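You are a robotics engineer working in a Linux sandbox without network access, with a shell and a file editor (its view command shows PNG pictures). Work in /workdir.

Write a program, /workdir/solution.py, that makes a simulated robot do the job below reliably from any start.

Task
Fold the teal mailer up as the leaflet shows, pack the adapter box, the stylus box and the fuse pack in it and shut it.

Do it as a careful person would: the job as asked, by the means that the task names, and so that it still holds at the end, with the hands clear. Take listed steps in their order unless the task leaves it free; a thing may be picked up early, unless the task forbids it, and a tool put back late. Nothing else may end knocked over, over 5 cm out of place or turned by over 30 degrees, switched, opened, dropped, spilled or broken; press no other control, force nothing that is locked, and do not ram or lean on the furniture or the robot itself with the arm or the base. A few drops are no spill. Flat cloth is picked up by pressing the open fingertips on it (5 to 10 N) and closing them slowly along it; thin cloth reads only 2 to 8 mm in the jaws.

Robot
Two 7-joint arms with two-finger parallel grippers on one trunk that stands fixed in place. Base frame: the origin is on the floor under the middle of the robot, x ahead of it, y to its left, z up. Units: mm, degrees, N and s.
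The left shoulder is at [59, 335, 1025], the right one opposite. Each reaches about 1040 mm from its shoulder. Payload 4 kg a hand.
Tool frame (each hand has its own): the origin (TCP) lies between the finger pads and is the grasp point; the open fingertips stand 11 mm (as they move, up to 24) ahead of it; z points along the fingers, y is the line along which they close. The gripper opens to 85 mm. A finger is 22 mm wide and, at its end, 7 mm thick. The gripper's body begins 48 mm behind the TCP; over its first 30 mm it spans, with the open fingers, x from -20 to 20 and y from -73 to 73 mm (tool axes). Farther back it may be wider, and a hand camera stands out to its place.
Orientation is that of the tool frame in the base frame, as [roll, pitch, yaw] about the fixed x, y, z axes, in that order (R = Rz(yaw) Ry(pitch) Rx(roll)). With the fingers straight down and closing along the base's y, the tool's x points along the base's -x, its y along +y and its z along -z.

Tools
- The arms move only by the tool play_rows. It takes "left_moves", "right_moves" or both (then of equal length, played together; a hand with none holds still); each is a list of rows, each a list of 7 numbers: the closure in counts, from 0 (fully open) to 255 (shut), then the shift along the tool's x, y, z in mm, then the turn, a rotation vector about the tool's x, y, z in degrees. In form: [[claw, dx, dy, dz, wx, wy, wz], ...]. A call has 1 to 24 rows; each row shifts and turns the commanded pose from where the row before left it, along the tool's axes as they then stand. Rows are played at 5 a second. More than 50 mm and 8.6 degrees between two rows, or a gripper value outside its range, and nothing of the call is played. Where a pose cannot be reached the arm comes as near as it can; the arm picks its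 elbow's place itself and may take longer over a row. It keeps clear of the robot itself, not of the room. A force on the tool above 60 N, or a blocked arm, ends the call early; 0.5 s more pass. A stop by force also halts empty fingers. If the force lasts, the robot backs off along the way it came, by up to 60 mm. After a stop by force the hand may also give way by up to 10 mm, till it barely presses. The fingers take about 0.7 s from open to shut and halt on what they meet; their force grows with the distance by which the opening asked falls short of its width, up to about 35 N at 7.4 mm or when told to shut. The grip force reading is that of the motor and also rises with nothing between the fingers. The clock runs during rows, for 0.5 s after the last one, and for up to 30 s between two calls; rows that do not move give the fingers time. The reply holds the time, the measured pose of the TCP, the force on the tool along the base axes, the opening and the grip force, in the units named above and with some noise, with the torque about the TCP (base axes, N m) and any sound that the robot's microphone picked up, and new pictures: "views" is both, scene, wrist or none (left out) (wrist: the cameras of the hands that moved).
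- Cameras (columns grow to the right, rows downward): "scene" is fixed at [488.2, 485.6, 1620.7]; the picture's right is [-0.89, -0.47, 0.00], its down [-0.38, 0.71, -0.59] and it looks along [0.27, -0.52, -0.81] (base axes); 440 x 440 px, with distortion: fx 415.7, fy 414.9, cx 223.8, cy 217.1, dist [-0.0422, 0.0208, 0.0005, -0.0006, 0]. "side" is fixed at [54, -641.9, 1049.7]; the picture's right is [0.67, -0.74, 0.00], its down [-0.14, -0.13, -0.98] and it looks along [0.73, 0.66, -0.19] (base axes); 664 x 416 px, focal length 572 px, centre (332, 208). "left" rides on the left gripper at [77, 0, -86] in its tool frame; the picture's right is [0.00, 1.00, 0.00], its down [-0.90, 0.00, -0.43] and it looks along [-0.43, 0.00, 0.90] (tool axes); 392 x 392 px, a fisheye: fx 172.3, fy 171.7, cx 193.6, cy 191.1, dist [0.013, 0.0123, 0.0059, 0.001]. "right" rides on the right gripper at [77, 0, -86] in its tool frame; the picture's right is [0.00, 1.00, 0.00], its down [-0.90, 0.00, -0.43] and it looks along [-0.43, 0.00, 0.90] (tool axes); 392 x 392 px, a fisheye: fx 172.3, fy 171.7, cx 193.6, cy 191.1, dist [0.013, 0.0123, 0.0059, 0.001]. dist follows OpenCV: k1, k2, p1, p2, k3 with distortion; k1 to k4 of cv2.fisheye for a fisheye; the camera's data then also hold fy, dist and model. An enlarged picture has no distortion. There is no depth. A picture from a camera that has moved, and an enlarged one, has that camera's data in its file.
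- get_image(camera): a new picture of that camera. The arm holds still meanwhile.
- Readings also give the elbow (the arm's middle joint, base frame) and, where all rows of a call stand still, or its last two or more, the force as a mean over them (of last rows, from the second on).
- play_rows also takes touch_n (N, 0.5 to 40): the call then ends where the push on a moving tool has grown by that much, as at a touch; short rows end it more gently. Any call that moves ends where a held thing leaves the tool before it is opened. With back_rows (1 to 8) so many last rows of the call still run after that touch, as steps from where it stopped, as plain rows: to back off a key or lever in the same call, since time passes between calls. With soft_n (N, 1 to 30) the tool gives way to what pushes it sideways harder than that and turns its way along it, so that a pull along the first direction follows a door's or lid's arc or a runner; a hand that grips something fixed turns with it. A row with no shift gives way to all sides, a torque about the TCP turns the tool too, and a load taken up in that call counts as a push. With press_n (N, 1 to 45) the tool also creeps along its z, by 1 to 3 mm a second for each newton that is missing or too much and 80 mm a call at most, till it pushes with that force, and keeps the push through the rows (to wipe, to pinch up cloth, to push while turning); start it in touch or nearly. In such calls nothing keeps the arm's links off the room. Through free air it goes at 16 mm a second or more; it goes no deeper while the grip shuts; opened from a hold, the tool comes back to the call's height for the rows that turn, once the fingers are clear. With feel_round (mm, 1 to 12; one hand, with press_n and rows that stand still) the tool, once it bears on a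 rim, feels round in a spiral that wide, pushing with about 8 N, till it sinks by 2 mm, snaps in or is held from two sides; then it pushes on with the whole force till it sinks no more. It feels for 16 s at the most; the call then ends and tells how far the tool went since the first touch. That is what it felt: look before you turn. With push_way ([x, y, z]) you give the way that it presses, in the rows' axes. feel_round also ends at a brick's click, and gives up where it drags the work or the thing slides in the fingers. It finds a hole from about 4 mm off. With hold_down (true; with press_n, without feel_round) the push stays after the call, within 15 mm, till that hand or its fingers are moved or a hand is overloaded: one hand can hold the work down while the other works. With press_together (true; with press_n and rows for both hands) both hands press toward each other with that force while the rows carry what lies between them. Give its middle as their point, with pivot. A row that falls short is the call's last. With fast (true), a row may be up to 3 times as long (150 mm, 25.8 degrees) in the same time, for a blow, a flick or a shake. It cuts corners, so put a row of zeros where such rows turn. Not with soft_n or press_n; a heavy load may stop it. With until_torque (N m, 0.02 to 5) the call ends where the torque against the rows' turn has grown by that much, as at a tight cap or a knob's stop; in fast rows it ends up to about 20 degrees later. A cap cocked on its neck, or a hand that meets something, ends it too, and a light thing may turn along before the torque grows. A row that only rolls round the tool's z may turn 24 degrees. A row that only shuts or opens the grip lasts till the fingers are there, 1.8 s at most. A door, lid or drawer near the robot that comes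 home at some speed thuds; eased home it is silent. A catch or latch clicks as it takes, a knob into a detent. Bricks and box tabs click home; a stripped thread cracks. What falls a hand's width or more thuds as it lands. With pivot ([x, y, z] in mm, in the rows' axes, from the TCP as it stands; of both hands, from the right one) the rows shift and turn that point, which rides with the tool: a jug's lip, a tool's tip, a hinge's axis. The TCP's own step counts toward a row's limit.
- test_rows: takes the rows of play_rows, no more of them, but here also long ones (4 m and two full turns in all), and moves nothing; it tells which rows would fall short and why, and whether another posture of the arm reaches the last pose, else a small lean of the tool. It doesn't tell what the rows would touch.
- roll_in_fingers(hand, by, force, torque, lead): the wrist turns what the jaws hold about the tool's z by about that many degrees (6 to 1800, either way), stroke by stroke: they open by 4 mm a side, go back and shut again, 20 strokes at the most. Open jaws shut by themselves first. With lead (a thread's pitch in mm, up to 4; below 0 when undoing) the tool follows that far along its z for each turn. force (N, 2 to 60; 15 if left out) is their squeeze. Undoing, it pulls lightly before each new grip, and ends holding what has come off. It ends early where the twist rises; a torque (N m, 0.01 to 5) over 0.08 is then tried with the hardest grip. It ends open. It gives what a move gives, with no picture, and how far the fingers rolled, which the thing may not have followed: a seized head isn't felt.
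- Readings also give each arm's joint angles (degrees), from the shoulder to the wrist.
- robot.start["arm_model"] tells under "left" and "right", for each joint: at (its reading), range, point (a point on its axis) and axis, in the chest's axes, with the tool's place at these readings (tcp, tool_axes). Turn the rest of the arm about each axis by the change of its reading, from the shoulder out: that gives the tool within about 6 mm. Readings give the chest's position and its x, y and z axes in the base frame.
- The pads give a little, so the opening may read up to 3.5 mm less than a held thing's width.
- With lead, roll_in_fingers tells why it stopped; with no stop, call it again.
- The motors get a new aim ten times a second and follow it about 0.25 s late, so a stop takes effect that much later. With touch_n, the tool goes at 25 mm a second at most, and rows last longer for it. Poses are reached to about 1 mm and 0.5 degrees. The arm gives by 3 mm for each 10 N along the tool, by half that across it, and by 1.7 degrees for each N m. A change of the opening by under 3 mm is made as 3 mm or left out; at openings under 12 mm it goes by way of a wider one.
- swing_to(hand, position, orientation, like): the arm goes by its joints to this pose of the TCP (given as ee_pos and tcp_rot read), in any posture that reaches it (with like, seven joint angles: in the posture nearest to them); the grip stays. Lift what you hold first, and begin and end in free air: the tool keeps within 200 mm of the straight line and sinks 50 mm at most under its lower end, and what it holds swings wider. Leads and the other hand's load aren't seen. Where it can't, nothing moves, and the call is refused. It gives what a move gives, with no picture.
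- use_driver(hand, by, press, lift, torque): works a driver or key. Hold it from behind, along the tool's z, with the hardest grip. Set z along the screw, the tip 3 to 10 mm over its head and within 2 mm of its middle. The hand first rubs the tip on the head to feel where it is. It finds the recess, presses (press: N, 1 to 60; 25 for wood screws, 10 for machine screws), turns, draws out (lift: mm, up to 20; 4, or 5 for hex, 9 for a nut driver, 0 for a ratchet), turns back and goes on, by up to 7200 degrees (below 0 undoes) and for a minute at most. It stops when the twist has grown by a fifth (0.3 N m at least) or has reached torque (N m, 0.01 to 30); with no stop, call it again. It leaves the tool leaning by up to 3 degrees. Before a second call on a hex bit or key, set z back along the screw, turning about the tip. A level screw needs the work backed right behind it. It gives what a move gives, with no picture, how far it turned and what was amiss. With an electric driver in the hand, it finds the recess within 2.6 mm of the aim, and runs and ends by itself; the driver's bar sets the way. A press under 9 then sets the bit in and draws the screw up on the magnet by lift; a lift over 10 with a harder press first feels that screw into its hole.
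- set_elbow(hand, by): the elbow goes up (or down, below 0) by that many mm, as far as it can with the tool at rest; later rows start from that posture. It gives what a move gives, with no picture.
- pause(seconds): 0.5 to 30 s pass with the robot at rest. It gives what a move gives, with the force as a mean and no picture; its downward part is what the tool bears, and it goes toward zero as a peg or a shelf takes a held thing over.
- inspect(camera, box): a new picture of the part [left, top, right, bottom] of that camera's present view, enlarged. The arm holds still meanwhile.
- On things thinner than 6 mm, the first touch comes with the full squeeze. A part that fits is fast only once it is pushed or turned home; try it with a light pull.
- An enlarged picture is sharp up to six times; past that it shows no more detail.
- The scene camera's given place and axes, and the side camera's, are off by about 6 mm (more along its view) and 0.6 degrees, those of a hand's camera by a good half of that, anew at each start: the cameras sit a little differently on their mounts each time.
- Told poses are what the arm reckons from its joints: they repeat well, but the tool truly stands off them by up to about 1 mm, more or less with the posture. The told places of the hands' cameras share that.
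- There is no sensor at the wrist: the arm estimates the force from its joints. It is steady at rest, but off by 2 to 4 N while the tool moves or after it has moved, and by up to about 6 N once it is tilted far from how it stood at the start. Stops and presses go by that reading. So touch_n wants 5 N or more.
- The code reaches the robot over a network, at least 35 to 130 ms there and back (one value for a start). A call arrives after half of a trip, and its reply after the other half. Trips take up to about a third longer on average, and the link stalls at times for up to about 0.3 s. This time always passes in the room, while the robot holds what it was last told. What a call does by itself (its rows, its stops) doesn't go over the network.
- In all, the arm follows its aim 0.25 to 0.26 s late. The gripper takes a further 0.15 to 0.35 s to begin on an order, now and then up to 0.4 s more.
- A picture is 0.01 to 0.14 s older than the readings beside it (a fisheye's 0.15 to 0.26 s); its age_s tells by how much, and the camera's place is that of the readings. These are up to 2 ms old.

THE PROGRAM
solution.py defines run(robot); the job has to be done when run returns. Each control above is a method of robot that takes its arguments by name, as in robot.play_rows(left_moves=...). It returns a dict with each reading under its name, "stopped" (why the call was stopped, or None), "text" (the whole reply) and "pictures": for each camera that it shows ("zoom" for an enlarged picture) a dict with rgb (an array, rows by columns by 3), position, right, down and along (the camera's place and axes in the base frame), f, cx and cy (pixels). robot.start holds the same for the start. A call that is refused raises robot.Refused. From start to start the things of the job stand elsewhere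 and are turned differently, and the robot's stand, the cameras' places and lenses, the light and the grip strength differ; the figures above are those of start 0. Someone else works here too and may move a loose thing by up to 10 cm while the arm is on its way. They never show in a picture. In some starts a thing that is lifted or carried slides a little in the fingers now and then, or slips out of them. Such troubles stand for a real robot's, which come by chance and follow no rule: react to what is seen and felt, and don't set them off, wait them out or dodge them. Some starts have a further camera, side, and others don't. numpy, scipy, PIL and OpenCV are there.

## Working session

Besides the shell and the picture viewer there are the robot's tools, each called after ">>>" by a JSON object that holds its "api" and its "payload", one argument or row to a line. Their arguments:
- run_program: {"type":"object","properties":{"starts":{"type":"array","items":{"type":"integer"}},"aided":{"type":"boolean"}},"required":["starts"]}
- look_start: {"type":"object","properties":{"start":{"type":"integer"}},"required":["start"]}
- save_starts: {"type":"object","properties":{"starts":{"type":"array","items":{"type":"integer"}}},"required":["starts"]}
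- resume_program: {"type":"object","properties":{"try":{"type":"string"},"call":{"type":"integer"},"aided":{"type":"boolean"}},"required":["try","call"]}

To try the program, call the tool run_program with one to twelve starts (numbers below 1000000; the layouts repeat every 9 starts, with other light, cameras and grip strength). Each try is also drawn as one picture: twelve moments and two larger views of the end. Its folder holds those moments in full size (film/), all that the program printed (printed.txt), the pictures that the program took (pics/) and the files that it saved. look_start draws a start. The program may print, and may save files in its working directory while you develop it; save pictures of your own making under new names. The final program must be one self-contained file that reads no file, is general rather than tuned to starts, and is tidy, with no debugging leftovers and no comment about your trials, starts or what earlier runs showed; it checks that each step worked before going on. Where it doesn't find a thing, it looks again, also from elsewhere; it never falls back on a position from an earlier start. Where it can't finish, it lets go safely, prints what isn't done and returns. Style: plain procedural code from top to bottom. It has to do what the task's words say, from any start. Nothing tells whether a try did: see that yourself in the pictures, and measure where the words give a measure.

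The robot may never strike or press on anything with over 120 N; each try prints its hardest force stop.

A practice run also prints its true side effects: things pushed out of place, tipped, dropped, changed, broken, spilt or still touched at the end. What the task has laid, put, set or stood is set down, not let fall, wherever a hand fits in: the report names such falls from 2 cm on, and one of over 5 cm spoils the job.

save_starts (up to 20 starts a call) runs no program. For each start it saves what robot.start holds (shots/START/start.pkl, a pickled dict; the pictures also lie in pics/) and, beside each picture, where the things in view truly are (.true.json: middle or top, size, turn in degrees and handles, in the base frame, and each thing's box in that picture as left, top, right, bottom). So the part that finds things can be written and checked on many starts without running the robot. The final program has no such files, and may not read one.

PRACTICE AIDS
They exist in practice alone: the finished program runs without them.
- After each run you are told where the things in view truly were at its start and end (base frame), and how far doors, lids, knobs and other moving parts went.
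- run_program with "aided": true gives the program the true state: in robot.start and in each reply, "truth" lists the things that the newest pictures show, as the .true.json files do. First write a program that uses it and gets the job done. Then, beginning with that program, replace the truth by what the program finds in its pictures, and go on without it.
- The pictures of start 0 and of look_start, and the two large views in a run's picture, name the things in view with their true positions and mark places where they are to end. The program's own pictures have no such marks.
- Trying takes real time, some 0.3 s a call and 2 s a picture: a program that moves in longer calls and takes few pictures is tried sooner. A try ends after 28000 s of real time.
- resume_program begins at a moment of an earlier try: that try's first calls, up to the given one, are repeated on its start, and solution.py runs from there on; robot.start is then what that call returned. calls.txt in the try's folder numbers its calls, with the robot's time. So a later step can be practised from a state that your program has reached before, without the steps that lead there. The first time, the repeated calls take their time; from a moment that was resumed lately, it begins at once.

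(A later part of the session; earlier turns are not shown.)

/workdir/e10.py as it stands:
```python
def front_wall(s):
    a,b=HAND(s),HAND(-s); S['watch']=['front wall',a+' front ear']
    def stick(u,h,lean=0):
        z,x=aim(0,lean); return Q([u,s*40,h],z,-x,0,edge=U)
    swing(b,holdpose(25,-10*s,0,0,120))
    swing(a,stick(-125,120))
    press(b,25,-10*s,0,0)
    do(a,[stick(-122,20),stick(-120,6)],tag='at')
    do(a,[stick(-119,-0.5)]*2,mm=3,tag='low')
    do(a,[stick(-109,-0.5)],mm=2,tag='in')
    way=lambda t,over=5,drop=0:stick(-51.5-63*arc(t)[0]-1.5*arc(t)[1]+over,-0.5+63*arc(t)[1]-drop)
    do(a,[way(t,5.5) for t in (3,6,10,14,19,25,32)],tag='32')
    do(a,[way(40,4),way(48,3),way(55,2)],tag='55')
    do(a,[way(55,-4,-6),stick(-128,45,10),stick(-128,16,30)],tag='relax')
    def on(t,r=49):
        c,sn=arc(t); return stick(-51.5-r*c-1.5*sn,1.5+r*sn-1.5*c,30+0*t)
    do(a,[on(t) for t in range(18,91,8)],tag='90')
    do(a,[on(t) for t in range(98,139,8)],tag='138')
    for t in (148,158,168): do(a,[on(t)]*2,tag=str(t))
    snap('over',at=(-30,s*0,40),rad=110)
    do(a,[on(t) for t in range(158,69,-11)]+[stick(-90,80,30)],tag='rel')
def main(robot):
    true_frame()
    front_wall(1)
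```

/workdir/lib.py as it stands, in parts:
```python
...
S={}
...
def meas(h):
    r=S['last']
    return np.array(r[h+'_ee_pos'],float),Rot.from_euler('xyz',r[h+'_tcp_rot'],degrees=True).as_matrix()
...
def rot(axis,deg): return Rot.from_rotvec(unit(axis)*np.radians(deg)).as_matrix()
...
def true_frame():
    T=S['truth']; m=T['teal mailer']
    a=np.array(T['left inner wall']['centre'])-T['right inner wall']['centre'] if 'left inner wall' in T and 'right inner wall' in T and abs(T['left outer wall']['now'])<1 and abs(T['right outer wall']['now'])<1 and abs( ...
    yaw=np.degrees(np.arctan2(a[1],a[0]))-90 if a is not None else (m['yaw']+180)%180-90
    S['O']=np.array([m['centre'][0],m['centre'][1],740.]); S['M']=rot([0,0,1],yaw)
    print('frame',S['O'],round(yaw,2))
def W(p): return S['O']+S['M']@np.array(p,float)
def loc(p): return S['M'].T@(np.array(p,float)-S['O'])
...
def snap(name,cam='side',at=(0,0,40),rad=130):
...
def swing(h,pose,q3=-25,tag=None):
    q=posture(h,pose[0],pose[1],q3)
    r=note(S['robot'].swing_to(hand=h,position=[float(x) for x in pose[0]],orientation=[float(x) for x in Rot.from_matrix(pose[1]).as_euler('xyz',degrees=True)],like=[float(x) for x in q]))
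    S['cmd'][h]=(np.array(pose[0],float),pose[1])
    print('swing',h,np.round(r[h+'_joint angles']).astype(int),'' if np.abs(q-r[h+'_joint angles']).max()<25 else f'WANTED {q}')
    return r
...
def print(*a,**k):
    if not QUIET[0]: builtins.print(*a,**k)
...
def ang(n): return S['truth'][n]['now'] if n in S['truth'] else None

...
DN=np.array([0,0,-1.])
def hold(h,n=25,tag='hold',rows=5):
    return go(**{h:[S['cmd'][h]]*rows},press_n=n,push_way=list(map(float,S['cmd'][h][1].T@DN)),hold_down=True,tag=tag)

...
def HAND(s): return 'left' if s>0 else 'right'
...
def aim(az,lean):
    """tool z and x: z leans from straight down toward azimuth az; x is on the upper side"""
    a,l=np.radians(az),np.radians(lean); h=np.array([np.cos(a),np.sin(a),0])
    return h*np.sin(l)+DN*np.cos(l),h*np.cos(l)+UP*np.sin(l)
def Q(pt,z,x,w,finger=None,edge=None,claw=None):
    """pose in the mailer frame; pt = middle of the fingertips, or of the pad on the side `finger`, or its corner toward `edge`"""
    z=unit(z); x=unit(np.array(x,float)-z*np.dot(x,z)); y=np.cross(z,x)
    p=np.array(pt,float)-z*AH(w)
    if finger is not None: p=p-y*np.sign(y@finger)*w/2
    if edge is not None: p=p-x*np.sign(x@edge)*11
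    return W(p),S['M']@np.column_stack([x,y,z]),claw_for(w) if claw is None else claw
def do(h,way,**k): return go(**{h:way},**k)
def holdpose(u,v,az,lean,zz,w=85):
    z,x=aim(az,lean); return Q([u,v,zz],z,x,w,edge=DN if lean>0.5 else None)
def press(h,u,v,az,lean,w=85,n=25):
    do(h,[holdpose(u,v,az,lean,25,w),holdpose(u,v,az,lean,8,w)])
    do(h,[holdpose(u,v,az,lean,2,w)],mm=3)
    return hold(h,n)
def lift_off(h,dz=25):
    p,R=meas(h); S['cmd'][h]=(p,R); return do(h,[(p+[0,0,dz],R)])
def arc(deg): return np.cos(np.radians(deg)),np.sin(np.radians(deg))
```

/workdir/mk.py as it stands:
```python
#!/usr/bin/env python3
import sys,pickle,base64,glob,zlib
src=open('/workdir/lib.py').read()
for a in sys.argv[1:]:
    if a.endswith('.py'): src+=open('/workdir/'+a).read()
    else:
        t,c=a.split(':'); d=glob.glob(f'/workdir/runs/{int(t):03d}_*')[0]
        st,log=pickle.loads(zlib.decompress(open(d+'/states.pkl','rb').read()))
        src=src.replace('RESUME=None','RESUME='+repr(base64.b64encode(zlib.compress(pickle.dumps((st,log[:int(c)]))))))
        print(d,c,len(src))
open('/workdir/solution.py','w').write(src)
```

```bash
cd /workdir; cat >> lib.py <<'E'
def lag(h,way):
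    return float((S['cmd'][h][0]-meas(h)[0])@(S['M']@way))
def edge_lift(h,mk,way,L,top=55,z0=-0.3):
    """mk(d,z): pose with the pad d mm past the edge (along way) at height z"""
    do(h,[mk(-9,20),mk(-7,6)])
    do(h,[mk(-5,z0)]*2,mm=3)
    d=8
    for i in range(4):
        do(h,[mk(d,z0)],mm=3,tag='in')
        c=lag(h,way)
        if c>4.3: break
        d+=max(2,2*(5-c))
    at=lambda t,k=1,up=0:mk(d-(1-k)*min(d,c+2)+L-L*arc(t)[0]-1.5*arc(t)[1],z0+L*arc(t)[1]+up)
    do(h,[at(t) for t in (3,6,10,14,19,25)]+[at(32,.9),at(40,.75),at(48,.6),at(top,.45)],tag='lift')
    do(h,[at(top,-0.6,8)])
E
python3 - <<'E'
s=open('/workdir/e10.py').read()
a=s.index("    do(a,[stick(-122,20)"); b=s.index("    def on(t")
s=s[:a]+"""    edge_lift(a,lambda d,h:stick(-114.5+d,h),U,63)
    do(a,[stick(-128,50,10),stick(-128,16,30)],tag='relax')
"""+s[b:]
open('/workdir/e10.py','w').write(s)
E
./mk.py e10.py 23:5
```

```text
/workdir/runs/023_start4 5 2171463
```

>>> {"api": "resume_program", "payload": {
  "try": "023_start4",
  "call": 5,
  "aided": true
}}

```text
start 4: the program ran to its end; ended at 38 s after 13 calls; force stops 0; side effects: post box is still touched; picture: runs/025_start4/film.png
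truly, at the start (base frame, mm): teal mailer middle [612.0, 42.0, 741.0], turned -80.0 degrees; adapter box middle [686.0, 264.0, 748.0], turned -105.0 degrees; teal mailer inside top [616.0, 43.0, 743.0], turned -80.0 degrees; stylus box middle [774.0, 272.0, 748.0], turned -94.0 degrees; fuse pack middle [736.0, -339.0, 748.0], turned -124.0 degrees; teal mailer right front ear middle [550.0, -82.0, 741.0], turned to -0.0 degrees (shut 90.0, open 0.0); teal mailer right wall top middle [639.0, -115.0, 741.0], turned to -0.0 degrees (shut 90.0, open 0.0); teal mailer left inner wall middle [579.0, 233.0, 741.0], turned to -0.0 degrees (shut 90.0, open 0.0); teal mailer right outer wall middle [633.0, -81.0, 741.0], turned to -0.0 degrees (shut 90.0, open 0.0); teal mailer left front ear middle [512.0, 139.0, 741.0], turned to -0.0 degrees (shut 90.0, open 0.0); teal mailer right inner wall middle [645.0, -149.0, 741.0], turned to -0.0 degrees (shut 90.0, open 0.0); teal mailer left wall top middle [585.0, 200.0, 741.0], turned to -0.0 degrees (shut 90.0, open 0.0); teal mailer left outer wall middle [591.0, 166.0, 741.0], turned to -0.0 degrees (shut 90.0, open 0.0); teal mailer front wall middle [530.0, 28.0, 741.0], turned to 0.0 degrees (shut 90.0, open 0.0); teal mailer right back ear middle [711.0, -55.0, 741.0], turned to 0.0 degrees (shut 90.0, open 0.0); teal mailer left back ear middle [673.0, 167.0, 741.0], turned to 0.0 degrees (shut 90.0, open 0.0)
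truly, at the end (base frame, mm): teal mailer middle [616.0, 44.0, 741.0], turned -81.0 degrees; adapter box middle [686.0, 264.0, 748.0], turned -105.0 degrees; teal mailer inside top [619.0, 45.0, 743.0], turned -81.0 degrees; stylus box middle [774.0, 272.0, 748.0], turned -94.0 degrees; fuse pack middle [736.0, -339.0, 748.0], turned -124.0 degrees; teal mailer back wall middle [698.0, 58.0, 742.0], turned to 0.0 degrees (shut 90.0, open 0.0); teal mailer front wall middle [534.0, 31.0, 742.0], turned to 0.4 degrees (shut 90.0, open 0.0); teal mailer right back ear middle [714.0, -54.0, 742.0], turned to 0.0 degrees (shut 90.0, open 0.0); teal mailer right outer wall middle [636.0, -79.0, 742.0], turned to 0.1 degrees (shut 90.0, open 0.0); teal mailer left front ear middle [517.0, 142.0, 742.0], turned to 0.1 degrees (shut 90.0, open 0.0); teal mailer left back ear middle [678.0, 168.0, 742.0], turned to 0.3 degrees (shut 90.0, open 0.0); teal mailer left outer wall middle [595.0, 168.0, 742.0], turned to 0.2 degrees (shut 90.0, open 0.0); teal mailer lid middle [778.0, 71.0, 742.0], turned to -0.1 degrees (shut 90.0, open 0.0); teal mailer right front ear middle [553.0, -80.0, 742.0], turned to 0.0 degrees (shut 90.0, open 0.0); teal mailer right wall top middle [641.0, -114.0, 742.0], turned to -0.0 degrees (shut 90.0, open 0.0); teal mailer right lid wing middle [795.0, -33.0, 742.0], turned to -0.0 degrees (shut 90.0, open 0.0)
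truly, parts that move: teal mailer right front ear turns from 90 (shut) to 0 (open) degrees: -0 at the start, -0 to -0 on the way, 0 at the end; teal mailer right wall top turns from 90 (shut) to 0 (open) degrees: -0 at the start, -0 to -0 on the way, -0 at the end; teal mailer left inner wall turns from 90 (shut) to 0 (open) degrees: -0 at the start, -0 to -0 on the way, -0 at the end; teal mailer right outer wall turns from 90 (shut) to 0 (open) degrees: -0 at the start, -0 to 0.2 on the way, 0.1 at the end; teal mailer left front ear turns from 90 (shut) to 0 (open) degrees: -0 at the start, -0 to 0.1 on the way, 0.1 at the end; teal mailer right inner wall turns from 90 (shut) to 0 (open) degrees: -0 at the start, -0 to -0 on the way, -0 at the end; teal mailer left wall top turns from 90 (shut) to 0 (open) degrees: -0 at the start, -0 to -0 on the way, -0 at the end; teal mailer left outer wall turns from 90 (shut) to 0 (open) degrees: -0 at the start, -0 to 0.2 on the way, 0.2 at the end
#5 [hold] t=16.4 r: [26.2 -9.1 13. ] err [ 1.1  1.1 -0. ] 0.5 F [-8.5 -2.6 24.9] w 85.6 | 0.3 0.0 | [1.2 0.8 1. ] -80.0 0
#8 [in] t=21.4 l: [-121.9   40.5   24.2] err [-4.4 -0.2  0.2] 0.5 F [-6.4  2.4  1.2] w 0.0 | 0.0 0.1 | [2.3 1.6 1. ] -81.0 0
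#9 [lift] t=24.1 l: [-96.4  40.   76.5] err [-1.  -0.2  0.9] 0.1 F [-0.7 -0.7  0.1] w 0.0 | 0.4 0.1 | [3.3 1.5 1. ] -81.0 0
#11 [relax] t=27.6 l: [-150.1   40.1   32. ] err [-0.4  0.1  0.4] 0.2 F [-1.   0.4  1.9] w 0.0 | 0.4 0.1 | [3.3 1.5 1. ] -81.0 0
#12 [90] t=30.1 l: [-74.6  40.6  66.4] err [0.  0.6 0.3] 0.3 F [-0.9  1.3  1.1] w 0.0 | 0.4 0.1 | [3.3 1.5 1. ] -81.0 0
#13 [138] t=31.9 l: [-37.7  40.4  51.2] err [0.  0.4 0.2] 0.2 F [-0.5  0.6  0.6] w 0.0 | 0.4 0.1 | [3.3 1.5 1. ] -81.0 0
#14 [148] t=32.9 l: [-32.1  39.9  44.9] err [0.4 0.  0.6] 0.2 F [0.4 1.5 2. ] w 0.0 | 0.4 0.1 | [3.3 1.5 1. ] -81.0 0
#15 [158] t=33.9 l: [-28.7  40.2  37.3] err [-0.4  0.1  0.5] 0.2 F [-0.3  1.2  2.7] w 0.0 | 0.4 0.1 | [3.3 1.5 1. ] -81.0 0
#16 [168] t=34.9 l: [-25.4  39.8  29.6] err [ 0.2 -0.2  0.9] 0.2 F [1.1 0.3 0.3] w 0.0 | 0.4 0.1 | [3.3 1.5 1. ] -81.0 0
  angles over {} base [3.3 1.5 1. ] -81.0 0
#18 [rel] t=37.7 l: [-111.5   40.4   96.2] err [0.2 0.4 0.6] 0.1 F [ 1.  -0.8  1.2] w 0.0 | 0.4 0.1 | [4.3 1.3 1. ] -81.0 0
calls 18 real 46
```

```bash
cd /workdir; cat > e11.py <<'E'
def main(robot):
    true_frame(); s=1
    a,b=HAND(s),HAND(-s); S['watch']=['front wall']
    def stick(u,h,lean=0):
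        z,x=aim(0,lean); return Q([u,s*40,h],z,-x,0,edge=U)
    swing(b,holdpose(25,-10*s,0,0,120))
    swing(a,stick(-125,120))
    press(b,25,-10*s,0,0)
    def trial(mk,over,z0=-0.3):
        e=-114.5+loc(S['truth']['teal mailer']['centre'])[0]
        do(a,[mk(e-8,20),mk(e-6,6)])
        do(a,[mk(e-5,z0)]*2,mm=3)
        do(a,[mk(e+over,z0)],mm=3,tag='in')
        way=lambda t:mk(e+63-63*arc(t)[0]+over,z0+63*arc(t)[1])
        for t in (3,6,9,12,16,20,25,30):
            do(a,[way(t)],tag=f'{t}')
            if t>8 and ang('front wall')<t/3: break
        do(a,[mk(e-10,50),mk(e-10,20)],tag='away')
        return ang('front wall')>4
    if trial(stick,8): return
    trial(stick,12)
E
./mk.py e11.py 23:5
```

```text
/workdir/runs/023_start4 5 2171476
```

>>> {"api": "resume_program", "payload": {
  "try": "023_start4",
  "call": 5,
  "aided": true
}}

```text
start 4: the program ran to its end; ended at 37 s after 18 calls; force stops 0; side effects: post box is still touched; picture: runs/026_start4/film.png
truly, at the start (base frame, mm): teal mailer middle [612.0, 42.0, 741.0], turned -80.0 degrees; adapter box middle [686.0, 264.0, 748.0], turned -105.0 degrees; teal mailer inside top [616.0, 43.0, 743.0], turned -80.0 degrees; stylus box middle [774.0, 272.0, 748.0], turned -94.0 degrees; fuse pack middle [736.0, -339.0, 748.0], turned -124.0 degrees; teal mailer right front ear middle [550.0, -82.0, 741.0], turned to -0.0 degrees (shut 90.0, open 0.0); teal mailer right wall top middle [639.0, -115.0, 741.0], turned to -0.0 degrees (shut 90.0, open 0.0); teal mailer left inner wall middle [579.0, 233.0, 741.0], turned to -0.0 degrees (shut 90.0, open 0.0); teal mailer right outer wall middle [633.0, -81.0, 741.0], turned to -0.0 degrees (shut 90.0, open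 0.0); teal mailer left front ear middle [512.0, 139.0, 741.0], turned to -0.0 degrees (shut 90.0, open 0.0); teal mailer right inner wall middle [645.0, -149.0, 741.0], turned to -0.0 degrees (shut 90.0, open 0.0); teal mailer left wall top middle [585.0, 200.0, 741.0], turned to -0.0 degrees (shut 90.0, open 0.0); teal mailer left outer wall middle [591.0, 166.0, 741.0], turned to -0.0 degrees (shut 90.0, open 0.0); teal mailer front wall middle [530.0, 28.0, 741.0], turned to 0.0 degrees (shut 90.0, open 0.0); teal mailer right back ear middle [711.0, -55.0, 741.0], turned to 0.0 degrees (shut 90.0, open 0.0); teal mailer left back ear middle [673.0, 167.0, 741.0], turned to 0.0 degrees (shut 90.0, open 0.0)
truly, at the end (base frame, mm): teal mailer middle [620.0, 45.0, 741.0], turned -82.0 degrees; adapter box middle [686.0, 264.0, 748.0], turned -105.0 degrees; teal mailer inside top [624.0, 46.0, 743.0], turned -82.0 degrees; stylus box middle [774.0, 272.0, 748.0], turned -94.0 degrees; fuse pack middle [736.0, -339.0, 748.0], turned -124.0 degrees; teal mailer back wall middle [702.0, 57.0, 742.0], turned to 0.1 degrees (shut 90.0, open 0.0); teal mailer front wall middle [538.0, 33.0, 741.0], turned to 0.0 degrees (shut 90.0, open 0.0); teal mailer left front ear middle [523.0, 145.0, 742.0], turned to 0.2 degrees (shut 90.0, open 0.0); teal mailer right back ear middle [716.0, -55.0, 742.0], turned to 0.1 degrees (shut 90.0, open 0.0); teal mailer right outer wall middle [638.0, -79.0, 742.0], turned to 0.1 degrees (shut 90.0, open 0.0); teal mailer left back ear middle [684.0, 168.0, 742.0], turned to 0.3 degrees (shut 90.0, open 0.0); teal mailer left outer wall middle [602.0, 169.0, 742.0], turned to 0.2 degrees (shut 90.0, open 0.0); teal mailer lid middle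 [782.0, 69.0, 742.0], turned to -0.1 degrees (shut 90.0, open 0.0); teal mailer right front ear middle [555.0, -78.0, 742.0], turned to 0.1 degrees (shut 90.0, open 0.0); teal mailer right wall top middle [643.0, -113.0, 742.0], turned to -0.0 degrees (shut 90.0, open 0.0); teal mailer right lid wing middle [797.0, -35.0, 742.0], turned to -0.0 degrees (shut 90.0, open 0.0)
truly, parts that move: teal mailer right front ear turns from 90 (shut) to 0 (open) degrees: -0 at the start, -0 to 0.1 on the way, 0.1 at the end; teal mailer right wall top turns from 90 (shut) to 0 (open) degrees: -0 at the start, -0 to -0 on the way, -0 at the end; teal mailer left inner wall turns from 90 (shut) to 0 (open) degrees: -0 at the start, -0 to -0 on the way, -0 at the end; teal mailer right outer wall turns from 90 (shut) to 0 (open) degrees: -0 at the start, -0 to 0.2 on the way, 0.1 at the end; teal mailer left front ear turns from 90 (shut) to 0 (open) degrees: -0 at the start, -0 to 0.2 on the way, 0.2 at the end; teal mailer right inner wall turns from 90 (shut) to 0 (open) degrees: -0 at the start, -0 to -0 on the way, -0 at the end; teal mailer left wall top turns from 90 (shut) to 0 (open) degrees: -0 at the start, -0 to -0 on the way, -0 at the end; teal mailer left outer wall turns from 90 (shut) to 0 (open) degrees: -0 at the start, -0 to 0.5 on the way, 0.2 at the end
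#5 [hold] t=16.4 r: [26.2 -9.1 13. ] err [ 1.1  1.1 -0. ] 0.5 F [-8.5 -2.6 24.9] w 85.6 | 0.3 | [1.2 0.8 1. ] -80.0 0
#8 [in] t=21.6 l: [-120.3   40.4   24.1] err [-3.9 -0.3  0.1] 0.5 F [-6.6  3.8  2.3] w 0.0 | -0.0 | [4.3 1.3 1. ] -81.0 0
#9 [3] t=22.4 l: [-120.4   40.4   25.8] err [-4.1 -0.3 -1.5] 0.5 F [-3.4  2.2 -1.6] w 0.0 | 1.5 | [4.3 1.3 1. ] -81.0 0
#10 [6] t=23.2 l: [-120.    40.3   28.8] err [-4.  -0.4 -1.8] 0.5 F [-5.1  1.7 -1.4] w 0.0 | 4.2 | [4.3 1.3 1. ] -81.0 0
#11 [9] t=23.9 l: [-119.5   40.1   32.2] err [-3.9 -0.5 -1.7] 0.5 F [-5.6 -0.  -3.1] w 0.0 | 6.7 | [4.3 1.3 1. ] -81.0 0
#12 [12] t=24.7 l: [-115.1   40.1   37.9] err [-0.1  0.1  0.8] 0.2 F [-1.4  0.  -1.1] w 0.0 | 0.0 | [4.3 1.3 1. ] -81.0 0
#13 [away] t=26.5 l: [-134.6   40.5   43.8] err [-0.3  0.5 -0.5] 0.2 F [-1.5  2.2  1.8] w 0.0 | 0.0 | [4.3 1.3 1. ] -81.0 0
#16 [in] t=31.4 l: [-117.2   39.5   24.2] err [-7.8 -1.8  0.2] 0.9 F [-11.8   3.6   3.6] w 0.0 | 0.0 | [6.4 1.9 1. ] -81.0 0
#17 [3] t=32.1 l: [-116.6   39.9   25.4] err [-7.4 -1.3 -1.9] 0.8 F [-9.7  2.   0.5] w 0.0 | 1.1 | [7.4 1.8 1. ] -81.0 0
#18 [6] t=32.9 l: [-116.    40.4   28.7] err [-7.1 -0.8 -1.9] 0.9 F [-10.3   1.7  -0.5] w 0.0 | 4.2 | [7.4 1.8 1. ] -82.0 0
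#19 [9] t=33.7 l: [-115.4   40.4   31.4] err [-6.9 -0.8 -2.5] 1.0 F [-10.4   2.6   0.9] w 0.0 | 6.6 | [7.4 1.8 1. ] -82.0 0
#20 [12] t=34.5 l: [-114.9   40.5   34.3] err [-7.  -0.7 -2.8] 1.0 F [-10.1   2.8  -0.2] w 0.0 | 9.1 | [7.4 1.8 1. ] -82.0 0
#21 [16] t=35.2 l: [-114.1   40.4   38.6] err [-7.3 -0.8 -2.8] 1.0 F [-10.2   2.7   0.3] w 0.0 | 13.0 | [7.4 1.8 1. ] -82.0 0
#22 [20] t=36.0 l: [-103.8   39.9   47.1] err [1.6 0.1 1.5] 0.3 F [-0.5 -0.2  2.8] w 0.0 | 0.0 | [8.4 1.6 1. ] -82.0 0
#23 [away] t=37.1 l: [-131.9   39.5   44.9] err [-0.6 -0.6  0.6] 0.2 F [0.1 1.3 1.6] w 0.0 | 0.0 | [8.4 1.6 1. ] -82.0 0
calls 23 real 46
```

```bash
cd /workdir; cat > e11.py <<'E'
def main(robot):
    true_frame(); s=1
    a,b=HAND(s),HAND(-s); S['watch']=['front wall']
    def pad(u,h,lean=6,w=50):
        z,x=aim(0,lean); return Q([u,s*40,h],z,s*V,w,finger=-U)
    swing(b,holdpose(25,-10*s,0,0,120))
    swing(a,pad(-125,120))
    press(b,25,-10*s,0,0)
    def trial(mk,over,z0=-0.3):
        e=-114.5+loc(S['truth']['teal mailer']['centre'])[0]
        do(a,[mk(e-8,20),mk(e-6,6)])
        do(a,[mk(e-5,z0)]*2,mm=3)
        do(a,[mk(e+over,z0)],mm=3,tag='in')
        way=lambda t:mk(e+63-63*arc(t)[0]+over*min(1,1.5-t/50),z0+63*arc(t)[1])
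        for t in (4,8,12,16,20,25,32,40,50):
            do(a,[way(t)],tag=f'{t}')
            if t>8 and ang('front wall')<t/3: break
        do(a,[mk(e-10,70),mk(e-10,20)],tag='away')
        return ang('front wall')>4
    if trial(pad,8): return
    trial(lambda u,h:pad(u,h,12,40),10,0.5)
E
./mk.py e11.py
```

```text
(no output)
```

>>> {"api": "run_program", "payload": {
  "starts": [4],
  "aided": true
}}

```text
start 4: the program ran to its end; ended at 47 s after 20 calls; force stops 0; side effects: post box is still touched; picture: runs/027_start4/film.png
truly, at the start (base frame, mm): teal mailer middle [612.0, 42.0, 741.0], turned -80.0 degrees; adapter box middle [686.0, 264.0, 748.0], turned -105.0 degrees; teal mailer inside top [616.0, 43.0, 743.0], turned -80.0 degrees; stylus box middle [774.0, 272.0, 748.0], turned -94.0 degrees; fuse pack middle [736.0, -339.0, 748.0], turned -124.0 degrees; teal mailer right front ear middle [550.0, -82.0, 741.0], turned to -0.0 degrees (shut 90.0, open 0.0); teal mailer right wall top middle [639.0, -115.0, 741.0], turned to -0.0 degrees (shut 90.0, open 0.0); teal mailer left inner wall middle [579.0, 233.0, 741.0], turned to -0.0 degrees (shut 90.0, open 0.0); teal mailer right outer wall middle [633.0, -81.0, 741.0], turned to -0.0 degrees (shut 90.0, open 0.0); teal mailer left front ear middle [512.0, 139.0, 741.0], turned to -0.0 degrees (shut 90.0, open 0.0); teal mailer right inner wall middle [645.0, -149.0, 741.0], turned to -0.0 degrees (shut 90.0, open 0.0); teal mailer left wall top middle [585.0, 200.0, 741.0], turned to -0.0 degrees (shut 90.0, open 0.0); teal mailer left outer wall middle [591.0, 166.0, 741.0], turned to -0.0 degrees (shut 90.0, open 0.0); teal mailer front wall middle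 [530.0, 28.0, 741.0], turned to 0.0 degrees (shut 90.0, open 0.0); teal mailer right back ear middle [711.0, -55.0, 741.0], turned to 0.0 degrees (shut 90.0, open 0.0); teal mailer left back ear middle [673.0, 167.0, 741.0], turned to 0.0 degrees (shut 90.0, open 0.0)
truly, at the end (base frame, mm): teal mailer middle [617.0, 45.0, 741.0], turned -81.0 degrees; adapter box middle [686.0, 264.0, 748.0], turned -105.0 degrees; teal mailer inside top [621.0, 45.0, 743.0], turned -81.0 degrees; stylus box middle [774.0, 272.0, 748.0], turned -94.0 degrees; fuse pack middle [736.0, -339.0, 748.0], turned -124.0 degrees; teal mailer back wall middle [699.0, 58.0, 741.0], turned to 0.0 degrees (shut 90.0, open 0.0); teal mailer front wall middle [535.0, 32.0, 741.0], turned to -0.0 degrees (shut 90.0, open 0.0); teal mailer left front ear middle [519.0, 143.0, 742.0], turned to 0.0 degrees (shut 90.0, open 0.0); teal mailer right back ear middle [715.0, -54.0, 742.0], turned to 0.0 degrees (shut 90.0, open 0.0); teal mailer right outer wall middle [636.0, -79.0, 742.0], turned to 0.0 degrees (shut 90.0, open 0.0); teal mailer left back ear middle [680.0, 169.0, 742.0], turned to 0.0 degrees (shut 90.0, open 0.0); teal mailer left outer wall middle [597.0, 168.0, 742.0], turned to 0.1 degrees (shut 90.0, open 0.0); teal mailer lid middle [779.0, 70.0, 742.0], turned to -0.0 degrees (shut 90.0, open 0.0); teal mailer right front ear middle [554.0, -79.0, 742.0], turned to 0.0 degrees (shut 90.0, open 0.0); teal mailer right wall top middle [642.0, -113.0, 742.0], turned to -0.0 degrees (shut 90.0, open 0.0); teal mailer right lid wing middle [795.0, -33.0, 742.0], turned to 0.0 degrees (shut 90.0, open 0.0)
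truly, parts that move: teal mailer right front ear turns from 90 (shut) to 0 (open) degrees: -0 at the start, -0 to -0 on the way, 0 at the end; teal mailer right wall top turns from 90 (shut) to 0 (open) degrees: -0 at the start, -0 to -0 on the way, -0 at the end; teal mailer left inner wall turns from 90 (shut) to 0 (open) degrees: -0 at the start, -0 to -0 on the way, -0 at the end; teal mailer right outer wall turns from 90 (shut) to 0 (open) degrees: -0 at the start, -0 to 0.1 on the way, 0 at the end; teal mailer left front ear turns from 90 (shut) to 0 (open) degrees: -0 at the start, -0 to -0 on the way, 0 at the end; teal mailer right inner wall turns from 90 (shut) to 0 (open) degrees: -0 at the start, -0 to -0 on the way, -0 at the end; teal mailer left wall top turns from 90 (shut) to 0 (open) degrees: -0 at the start, -0 to -0 on the way, -0 at the end; teal mailer left outer wall turns from 90 (shut) to 0 (open) degrees: -0 at the start, -0 to 0.1 on the way, 0.1 at the end
frame [612.  42. 740.] 9.8
swing right [ 26  64 -24  34  22  84 -30] 
swing left [  20   36  -21   90   21   53 -149] 
#5 [hold] t=29.8 r: [26.3 -9.1 12.9] err [ 1.2  1.1 -0.1] 0.5 F [-8.4 -3.3 25.2] w 85.6 | 0.1 | [1.2 0.8 1. ] -80.0 0
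#8 [in] t=34.3 l: [-87.   40.1  23.8] err [-4.3 -0.6  0.6] 0.5 F [-6.4  2.2  3.9] w 51.9 | 0.0 | [2.3 1.6 1. ] -80.0 0
#9 [4] t=35.0 l: [-86.5  40.5  26.2] err [-4.  -0.2 -1.4] 0.4 F [-5.4  2.3  0.8] w 51.7 | 2.3 | [3.3 1.5 1. ] -81.0 0
#10 [8] t=35.8 l: [-86.   40.7  29.9] err [-4.   0.1 -2.1] 0.4 F [-5.5  1.4 -0.2] w 51.3 | 5.4 | [3.3 1.5 1. ] -81.0 0
#11 [12] t=36.6 l: [-80.8  39.8  36.6] err [ 0.5 -0.1  0.3] 0.2 F [ 0.1 -0.2  2.1] w 50.4 | -0.0 | [3.3 1.5 1. ] -81.0 0
#12 [away] t=38.0 l: [-101.3   40.    44. ] err [-0.6 -0.1  0.5] 0.2 F [ 0.1 -1.3  1.2] w 50.4 | -0.0 | [3.3 1.5 1. ] -81.0 0
#15 [in] t=42.2 l: [-92.3  39.8  27. ] err [-5.8 -1.2  0.2] 0.8 F [-8.8  1.1  3.6] w 42.5 | -0.0 | [4.3 1.3 1. ] -81.0 0
#16 [4] t=43.0 l: [-91.4  39.9  29.3] err [-5.2 -0.9 -1.9] 0.7 F [-7.9  0.9  0.1] w 42.0 | 2.0 | [4.3 1.3 1. ] -81.0 0
#17 [8] t=43.7 l: [-91.1  40.2  33.7] err [-5.3 -0.7 -1.8] 0.6 F [-6.9 -0.4  0.7] w 42.0 | 5.8 | [4.3 1.3 1. ] -81.0 0
#18 [12] t=44.5 l: [-90.5  40.3  37.3] err [-5.5 -0.7 -2.6] 0.5 F [-5.4 -0.1 -1. ] w 41.6 | 9.3 | [5.4 2.1 1. ] -81.0 0
#19 [16] t=45.3 l: [-88.6  40.2  41.2] err [-4.6 -0.6 -2.9] 0.6 F [-1.  -0.1 -1. ] w 41.1 | 3.2 | [5.4 2.1 1. ] -81.0 0
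#20 [away] t=46.7 l: [-107.1   39.7   46.5] err [-0.7 -0.4  0.2] 0.2 F [-0.5 -0.  -0.1] w 40.5 | -0.0 | [5.4 2.1 1. ] -81.0 0
calls 20 real 76
```

```bash
cd /workdir; python3 - <<'E'
s=open('e11.py').read()
a=s.index("    def trial")
s=s[:a]+'''    hold(b,45)
    def trial(mk,over,z0=-0.3):
        e=-114.5+loc(S['truth']['teal mailer']['centre'])[0]
        do(a,[mk(e-8,20),mk(e-6,6)])
        do(a,[mk(e-5,z0)]*2,mm=3)
        do(a,[mk(e+over,z0)],mm=4,tag='in')
        way=lambda t:mk(e+63-63*arc(t)[0]+over*min(1,1.5-t/50),z0+63*arc(t)[1])
        for t in (8,16,25,32,40,50):
            do(a,[way(t-4),way(t)],tag=f'{t}'); print(S['last'][a+'_torque'])
            if t>8 and ang('front wall')<t/3: break
        do(a,[mk(e-10,70),mk(e-10,20)],tag='away')
        return ang('front wall')>4
    if trial(pad,15): return
    trial(pad,22)
'''
open('e11.py','w').write(s)
E
./mk.py e11.py 27:5
```

```text
/workdir/runs/027_start4 5 2171497
```

>>> {"api": "resume_program", "payload": {
  "try": "027_start4",
  "call": 5,
  "aided": true
}}

```text
start 4: the program ran to its end; ended at 43 s after 9 calls; force stops 0; side effects: post box is still touched; picture: runs/028_start4/film.png
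truly, at the start (base frame, mm): teal mailer middle [612.0, 42.0, 741.0], turned -80.0 degrees; adapter box middle [686.0, 264.0, 748.0], turned -105.0 degrees; teal mailer inside top [616.0, 43.0, 743.0], turned -80.0 degrees; stylus box middle [774.0, 272.0, 748.0], turned -94.0 degrees; fuse pack middle [736.0, -339.0, 748.0], turned -124.0 degrees; teal mailer right front ear middle [550.0, -82.0, 741.0], turned to -0.0 degrees (shut 90.0, open 0.0); teal mailer right wall top middle [639.0, -115.0, 741.0], turned to -0.0 degrees (shut 90.0, open 0.0); teal mailer left inner wall middle [579.0, 233.0, 741.0], turned to -0.0 degrees (shut 90.0, open 0.0); teal mailer right outer wall middle [633.0, -81.0, 741.0], turned to -0.0 degrees (shut 90.0, open 0.0); teal mailer left front ear middle [512.0, 139.0, 741.0], turned to -0.0 degrees (shut 90.0, open 0.0); teal mailer right inner wall middle [645.0, -149.0, 741.0], turned to -0.0 degrees (shut 90.0, open 0.0); teal mailer left wall top middle [585.0, 200.0, 741.0], turned to -0.0 degrees (shut 90.0, open 0.0); teal mailer left outer wall middle [591.0, 166.0, 741.0], turned to -0.0 degrees (shut 90.0, open 0.0); teal mailer front wall middle [530.0, 28.0, 741.0], turned to 0.0 degrees (shut 90.0, open 0.0); teal mailer right back ear middle [711.0, -55.0, 741.0], turned to 0.0 degrees (shut 90.0, open 0.0); teal mailer left back ear middle [673.0, 167.0, 741.0], turned to 0.0 degrees (shut 90.0, open 0.0)
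truly, at the end (base frame, mm): teal mailer middle [619.0, 46.0, 741.0], turned -81.0 degrees; adapter box middle [686.0, 264.0, 748.0], turned -105.0 degrees; teal mailer inside top [623.0, 46.0, 743.0], turned -81.0 degrees; stylus box middle [774.0, 272.0, 748.0], turned -94.0 degrees; fuse pack middle [736.0, -339.0, 748.0], turned -124.0 degrees; teal mailer front wall middle [538.0, 33.0, 745.0], turned to 5.6 degrees (shut 90.0, open 0.0); teal mailer back wall middle [702.0, 58.0, 742.0], turned to 0.2 degrees (shut 90.0, open 0.0); teal mailer left front ear middle [522.0, 145.0, 744.0], turned to 0.0 degrees (shut 90.0, open 0.0); teal mailer right back ear middle [717.0, -53.0, 742.0], turned to 0.1 degrees (shut 90.0, open 0.0); teal mailer right outer wall middle [638.0, -78.0, 741.0], turned to 0.0 degrees (shut 90.0, open 0.0); teal mailer left back ear middle [683.0, 169.0, 742.0], turned to 0.0 degrees (shut 90.0, open 0.0); teal mailer left outer wall middle [601.0, 169.0, 742.0], turned to 0.7 degrees (shut 90.0, open 0.0); teal mailer lid middle [782.0, 71.0, 742.0], turned to -0.1 degrees (shut 90.0, open 0.0); teal mailer right front ear middle [556.0, -78.0, 744.0], turned to 0.0 degrees (shut 90.0, open 0.0); teal mailer right wall top middle [643.0, -112.0, 742.0], turned to -0.0 degrees (shut 90.0, open 0.0); teal mailer right lid wing middle [798.0, -33.0, 742.0], turned to -0.0 degrees (shut 90.0, open 0.0)
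truly, parts that move: teal mailer right front ear turns from 90 (shut) to 0 (open) degrees: -0 at the start, -0 to -0 on the way, 0 at the end; teal mailer right wall top turns from 90 (shut) to 0 (open) degrees: -0 at the start, -0 to -0 on the way, -0 at the end; teal mailer left inner wall turns from 90 (shut) to 0 (open) degrees: -0 at the start, -0 to -0 on the way, -0 at the end; teal mailer right outer wall turns from 90 (shut) to 0 (open) degrees: -0 at the start, -0 to 0.1 on the way, 0 at the end; teal mailer left front ear turns from 90 (shut) to 0 (open) degrees: -0 at the start, -0 to -0 on the way, 0 at the end; teal mailer right inner wall turns from 90 (shut) to 0 (open) degrees: -0 at the start, -0 to -0 on the way, -0 at the end; teal mailer left wall top turns from 90 (shut) to 0 (open) degrees: -0 at the start, -0.1 to -0 on the way, -0.1 at the end; teal mailer left outer wall turns from 90 (shut) to 0 (open) degrees: -0 at the start, -0 to 0.7 on the way, 0.7 at the end
#5 [hold] t=29.8 r: [26.3 -9.1 12.9] err [ 1.2  1.1 -0.1] 0.5 F [-8.4 -3.3 25.2] w 85.6 | 0.1 | [1.2 0.8 1. ] -80.0 0
#6 [hold] t=31.6 r: [27.6 -8.2 12.7] err [ 2.3  2.2 -0.3] 0.7 F [-16.6  -5.2  44.4] w 86.0 | 0.1 | [2.3 1.6 1. ] -80.0 0
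#9 [in] t=37.4 l: [-81.6  40.5  23.2] err [-7.1 -0.7 -0. ] 1.2 F [-11.9   2.8   3.3] w 53.9 | -0.0 | [5.4 2.1 1. ] -81.0 0
#10 [8] t=38.3 l: [-80.5  41.   28.4] err [-6.7 -0.1 -3.6] 1.1 F [-10.1   1.3  -0.9] w 52.8 | 4.5 | [7.6 2.7 1. ] -81.0 0
[-0.1, 0.09, -0.29]
#11 [16] t=39.3 l: [-78.6  41.4  37.1] err [-6.7  0.3 -3.5] 1.0 F [-11.5   3.4  -0.2] w 52.8 | 12.7 | [7.6 2.7 1. ] -81.0 0
[-0.27, -0.12, -0.23]
#12 [25] t=40.3 l: [-75.5  41.1  46.3] err [-7.  -0.1 -3.6] 1.1 F [-11.1   3.   -0.2] w 52.8 | 21.4 | [7.6 2.7 1. ] -81.0 0
[-0.22, -0.06, -0.4]
#13 [32] t=42.0 l: [-67.4  39.5  57.1] err [-0.2 -0.5  0.5] 0.1 F [1.2 0.1 0.5] w 50.4 | 5.6 | [7.6 2.7 1. ] -81.0 0
[-0.27, 0.16, -0.24]
#14 [away] t=43.4 l: [-99.4  40.   43.8] err [0.1 0.  0.3] 0.1 F [-0.1  1.6  3.3] w 50.4 | 5.6 | [7.6 2.7 1. ] -81.0 0
calls 14 real 28
```

```bash
cd /workdir; grep -h "push\|zero\|rel" runs/012_start4/printed.txt | cut -c1-170 | head -20; echo; grep -h "\[in\]\|arc" runs/014_start2/printed.txt runs/015_start4/printed.txt | cut -c1-190 | head -20
```

```text
#15 [zero] t=31.4 l: [-120.8   31.1   -6.2] err [-3.9  0.8 -1.2] 0.4 F [-8.7  2.   2.9] w 0.0 | 3.2 | [3.1 0.7 1. ] -82.0 0
#16 [push -15] t=32.8 l: [-120.7   31.2   -4.2] err [-7.8  0.6 -5.2] 1.2 F [-12.4   1.2  -3.5] w 0.0 | 5.1 | [3.1 0.7 2. ] -82.0 0
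#17 [push -5] t=34.1 l: [-120.7   31.2    3.7] err [-5.8  0.7 -4.9] 0.9 F [-9.6  3.7 -2.9] w 0.0 | 8.4 | [3.1 0.7 2. ] -82.0 1
#18 [push 5] t=35.5 l: [-120.9   31.4   11.7] err [-5.3  1.  -4.7] 0.9 F [-8.1  3.8 -5.7] w 0.0 | 9.7 | [4.1 0.7 4. ] -82.0 3
#19 [push 15] t=36.9 l: [-116.2   31.8   22.9] err [-1.4  1.7 -1.4] 0.1 F [-5.4  1.3 -0.4] w 0.0 | 12.6 | [6.1 1.5 7. ] -83.0 6
#20 [push 30] t=38.2 l: [-113.5   31.7   34.6] err [-2.2  1.5 -1.2] 0.2 F [-5.4  2.  -1.3] w 0.0 | 15.0 | [ 6.1  1.5 10. ] -83.0 9
#21 [rel] t=39.6 l: [-120.7   29.4   -2.4] err [-11.1  -1.5   3.6] 0.9 F [-23.2   4.5  16.4] w 0.0 | 3.4 | [6.1 1.5 1. ] -83.0 0
#22 [push 60] t=42.6 l: [-98.3  31.   53.2] err [-2.   0.8 -1.2] 0.2 F [-3.6  0.5  0.5] w 0.0 | 43.7 | [7.2 2.4 7. ] -84.0 6
#24 [rel] t=45.2 l: [-121.1   28.9    0.6] err [-9.6 -1.9  3.2] 0.7 F [-17.1   1.3  13.3] w 0.0 | 19.9 | [6.2 2.5 1. ] -84.0 0
#27 [push 90] t=53.4 l: [-75.9  31.6  62.9] err [-1.5  1.5 -0.6] 0.1 F [-3.3  1.9  1.1] w 0.0 | 76.8 | [7.2 2.4 4. ] -84.0 3
#29 [rel] t=56.0 l: [-115.    30.3   20.5] err [0.4 0.4 0.1] 0.4 F [1.  0.6 2.8] w 0.0 | 38.4 | [6.2 2.5 1. ] -84.0 0
#32 [push 120] t=64.1 l: [-51.4  31.3  62.1] err [-0.1  1.3  1.7] 0.2 F [-2.2  0.6  2.1] w 0.0 | 107.5 | [6.2 2.5 1. ] -84.0 0
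#34 [rel] t=66.8 l: [-107.8   30.3   43.1] err [-0.3  0.3  0.3] 0.3 F [ 2.  -0.7  3.6] w 0.0 | 55.6 | [6.2 2.5 1. ] -84.0 0

#19 [in] t=39.4 l: [-25.7 182.4  13.2] err [-1.   2.2  0.5] 0.1 F [-0.8  3.7  2.6] w 85.1 | 0.0 -0.0 -0.0 | [0.1 1.  1. ] -82.0 0
#20 [arc 10] t=40.8 l: [-25.7 181.4  23.6] err [-1.   2.1 -0.4] 0.1 F [0.3 5.2 0.8] w 85.1 | 2.6 2.2 1.9 | [0.1 1.  1. ] -82.0 0
#21 [arc 25] t=42.6 l: [-25.4 178.1  39.2] err [-1.  4. -1.] 0.3 F [-0.5  6.4 -0.3] w 85.1 | 4.1 7.8 7.6 | [0.1 1.  1. ] -82.0 0
#22 [arc 45] t=44.5 l: [-25.3 163.9  59.2] err [-0.7  2.7  0.5] 0.3 F [0.4 5.4 1.6] w 85.1 | 0.6 27.0 16.6 | [0.1 1.  1. ] -82.0 0
#27 [in] t=51.0 l: [-25.3 181.3  13. ] err [-0.9  4.1  0.3] 0.3 F [-0.1  6.4  3.3] w 85.1 | -0.0 6.9 1.2 | [0.1 1.  1. ] -82.0 0
#28 [arc 10] t=52.4 l: [-25.2 179.3  22.4] err [-0.6  3.1 -1.6] 0.2 F [2.4 5.4 0.7] w 85.1 | -0.0 11.7 4.9 | [1.1 0.9 1. ] -82.0 0
#29 [arc 25] t=54.1 l: [-25.4 173.8  38.8] err [-0.8  2.7 -1.4] 0.2 F [1.5 4.2 1.7] w 85.1 | 1.9 18.6 9.7 | [1.1 0.9 1. ] -82.0 0
#30 [arc 45] t=56.1 l: [-25.5 160.6  57.5] err [-0.8  2.4 -1.2] 0.1 F [-0.4  4.4  2.5] w 85.1 | 3.8 28.8 16.3 | [1.1 0.9 1. ] -82.0 0
#35 [in] t=61.9 l: [-24.6 180.1  12.9] err [0.  3.2 0.2] 0.3 F [0.6 6.2 3.1] w 85.1 | -0.0 9.8 3.1 | [1.1 0.9 1. ] -82.0 0
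#36 [arc 10] t=62.8 l: [-25.  177.4  23.1] err [-0.2  1.3 -0.9] 0.1 F [0.7 4.3 0.3] w 85.1 | 0.1 15.3 6.7 | [1.1 0.9 1. ] -82.0 0
#37 [arc 25] t=63.8 l: [-25.1 171.   40.3] err [-0.1  0.1  0.1] 0.1 F [-0.1  3.   1. ] w 85.1 | 4.7 19.7 9.6 | [1.1 0.9 1. ] -82.0 0
#38 [arc 45] t=65.0 l: [-25.  158.2  59.1] err [-0.   0.2  0.4] 0.3 F [1.2 3.6 1.1] w 85.1 | 8.8 27.2 14.7 | [1.1 0.9 1. ] -82.0 0
```

```bash
cd /workdir
cat > st1.py <<'E'
def refit():
    m=S['truth']['teal mailer']; T=S['truth']
    ax=[(np.degrees(np.arctan2(t['axis'][1],t['axis'][0]))+(90 if n in('front wall','back wall') else 0)+90)%180-90 for n,t in T.items() if n in('front wall','back wall','left outer wall','right outer wall')]
    S['O']=np.array([m['centre'][0],m['centre'][1],740.]); S['M']=rot([0,0,1],(m['yaw']+180)%180-90)
def about(pose,point,axis,deg):
    Rr=rot(S['M']@axis,deg); c=W(point)
    return (c+Rr@(pose[0]-c),Rr@pose[1])+tuple(pose[2:])
def wing_lift(s):
    a,b=HAND(s),HAND(-s); S['watch']=[a+' lid wing','lid','back wall']
    z,x=aim(0,15); Rr=rot(U,-3*s); z,x=Rr@z,Rr@x
    pad=lambda v,h,w=85,claw=None:Q([173,s*v,h],z,x,w,finger=s*V,edge=DN,claw=claw)
    swing(b,holdpose(165,-40*s,55*s,40,120))
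    swing(a,pad(145,120))
    press(b,165,-40*s,55*s,40,n=35)
    refit()
    edge_lift(a,lambda d,h:pad(135-d,h),-s*V,53.5)
    way=lambda t,over,drop:pad(81.5+53.5*arc(t)[0]+1.5*arc(t)[1]-over,-0.5+53.5*arc(t)[1]-drop)
    do(a,[pad(142,35),pad(140,2)],tag='relax')
    do(a,[way(15,2,12),way(20,2,13),way(27,2,13),way(35,2,14),way(45,1,16),way(55,0,20),way(70,0,28),pad(90,20),pad(85,18)],tag='90')
    do(a,[pad(85,18,60)]*2+[pad(85,18,35)]*2+[pad(85,18,12)]*2+[pad(83,18,3,255)]*4,tag='pinch')
    lift_off(b,30)
def pull(s,dx):
    a=HAND(s); p,R=S['cmd'][a]
    do(a,[(p+[-dx,0,0],R)],mm=8,tag='pull'); refit()
def lid_raise(s):
    a,b=HAND(s),HAND(-s)
    do(b,[holdpose(0,-148*s,90*s,45,60)])
    press(b,0,-148*s,90*s,45,n=40); refit()
    p0=S['cmd'][a]
    do(a,[about(p0,[51.5,0,1.5],-V,t) for t in np.arange(6,91,6)],tag='roll')
    do(a,[about(p0,[51.5,0,1.5],-V,t) for t in np.arange(82,49,-8)],tag='back')
    p,R=S['cmd'][a]
    do(a,[(p,R,120)]*3+[(p-R[:,2]*60,R,120)],tag='off')
def side(s,psi,e):
    c,sn=arc(psi); ce,se=arc(e)
    return np.array([sn*ce,-s*c*ce,-se]),np.array([c,s*sn,0])
def back_push(s):
    a=HAND(s); S['watch']=['back wall','lid',a+' back ear',a+' lid wing']; refit()
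    at=lambda u,v,h,psi,e:Q([u,s*v,h],*side(s,psi,e),0,edge=-U)
    swing(a,at(160,190,110,20,25))
    do(a,[at(165,160,48,20,25),at(165,60,42,20,25)],tag='under')
    do(a,[at(110,58,42,8,25),at(80,55,42,-5,25),at(60,55,44,-10,28)],mm=10,tag='80')
    def on(t,r=47):
        c,sn=arc(t); return at(51.5+r*c+2.5*sn,55-35*np.clip((t-90)/30,0,1),1.5+r*sn-2.5*c+4*np.clip((t-90)/50,0,1),-10,28+22*np.clip((t-90)/30,0,1))
    do(a,[on(t) for t in range(90,139,6)],tag='138')
    for t in (158,168,178): do(a,[on(t-5),on(t)],tag=str(t))
    do(a,[on(t) for t in range(168,87,-10)]+[at(80,55,44,-10,28),at(85,170,95,-10,28)],tag='rel')
def front_wall(s,v0):
    a=HAND(s); S['watch']=['front wall',a+' front ear']; refit()
    def stick(u,h,v=v0,lean=45):
        z,x=aim(0,lean); return Q([u,v,h],z,s*V,0)
    swing(a,stick(-150,120))
    def on(t,r=49):
        c,sn=arc(t); return stick(-51.5-r*c-6.5*sn,1.5+r*sn-6.5*c,v0+(-20*s-v0)*np.clip((t-60)/50,0,1),45-15*np.clip((t-90)/40,0,1))
    do(a,[stick(-150,-25),stick(-108,-27)],tag='under')
    do(a,[stick(-108,10)],mm=8,tag='up')
    do(a,[on(t) for t in range(26,139,8)],tag='138')
    for t in (158,168,178): do(a,[on(t-5),on(t)],tag=str(t))
    do(a,[on(t) for t in range(168,69,-11)]+[stick(-100,90)],tag='rel')
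def stage1(s):
    true_frame()
    wing_lift(s)
    pull(s,16)
    lid_raise(s)
    back_push(s)
    front_wall(s,60)
    snap('walls',cam='scene',at=(0,0,60),rad=220)
def main(robot):
    stage1(1)
E
./mk.py st1.py
```

```text
(no output)
```

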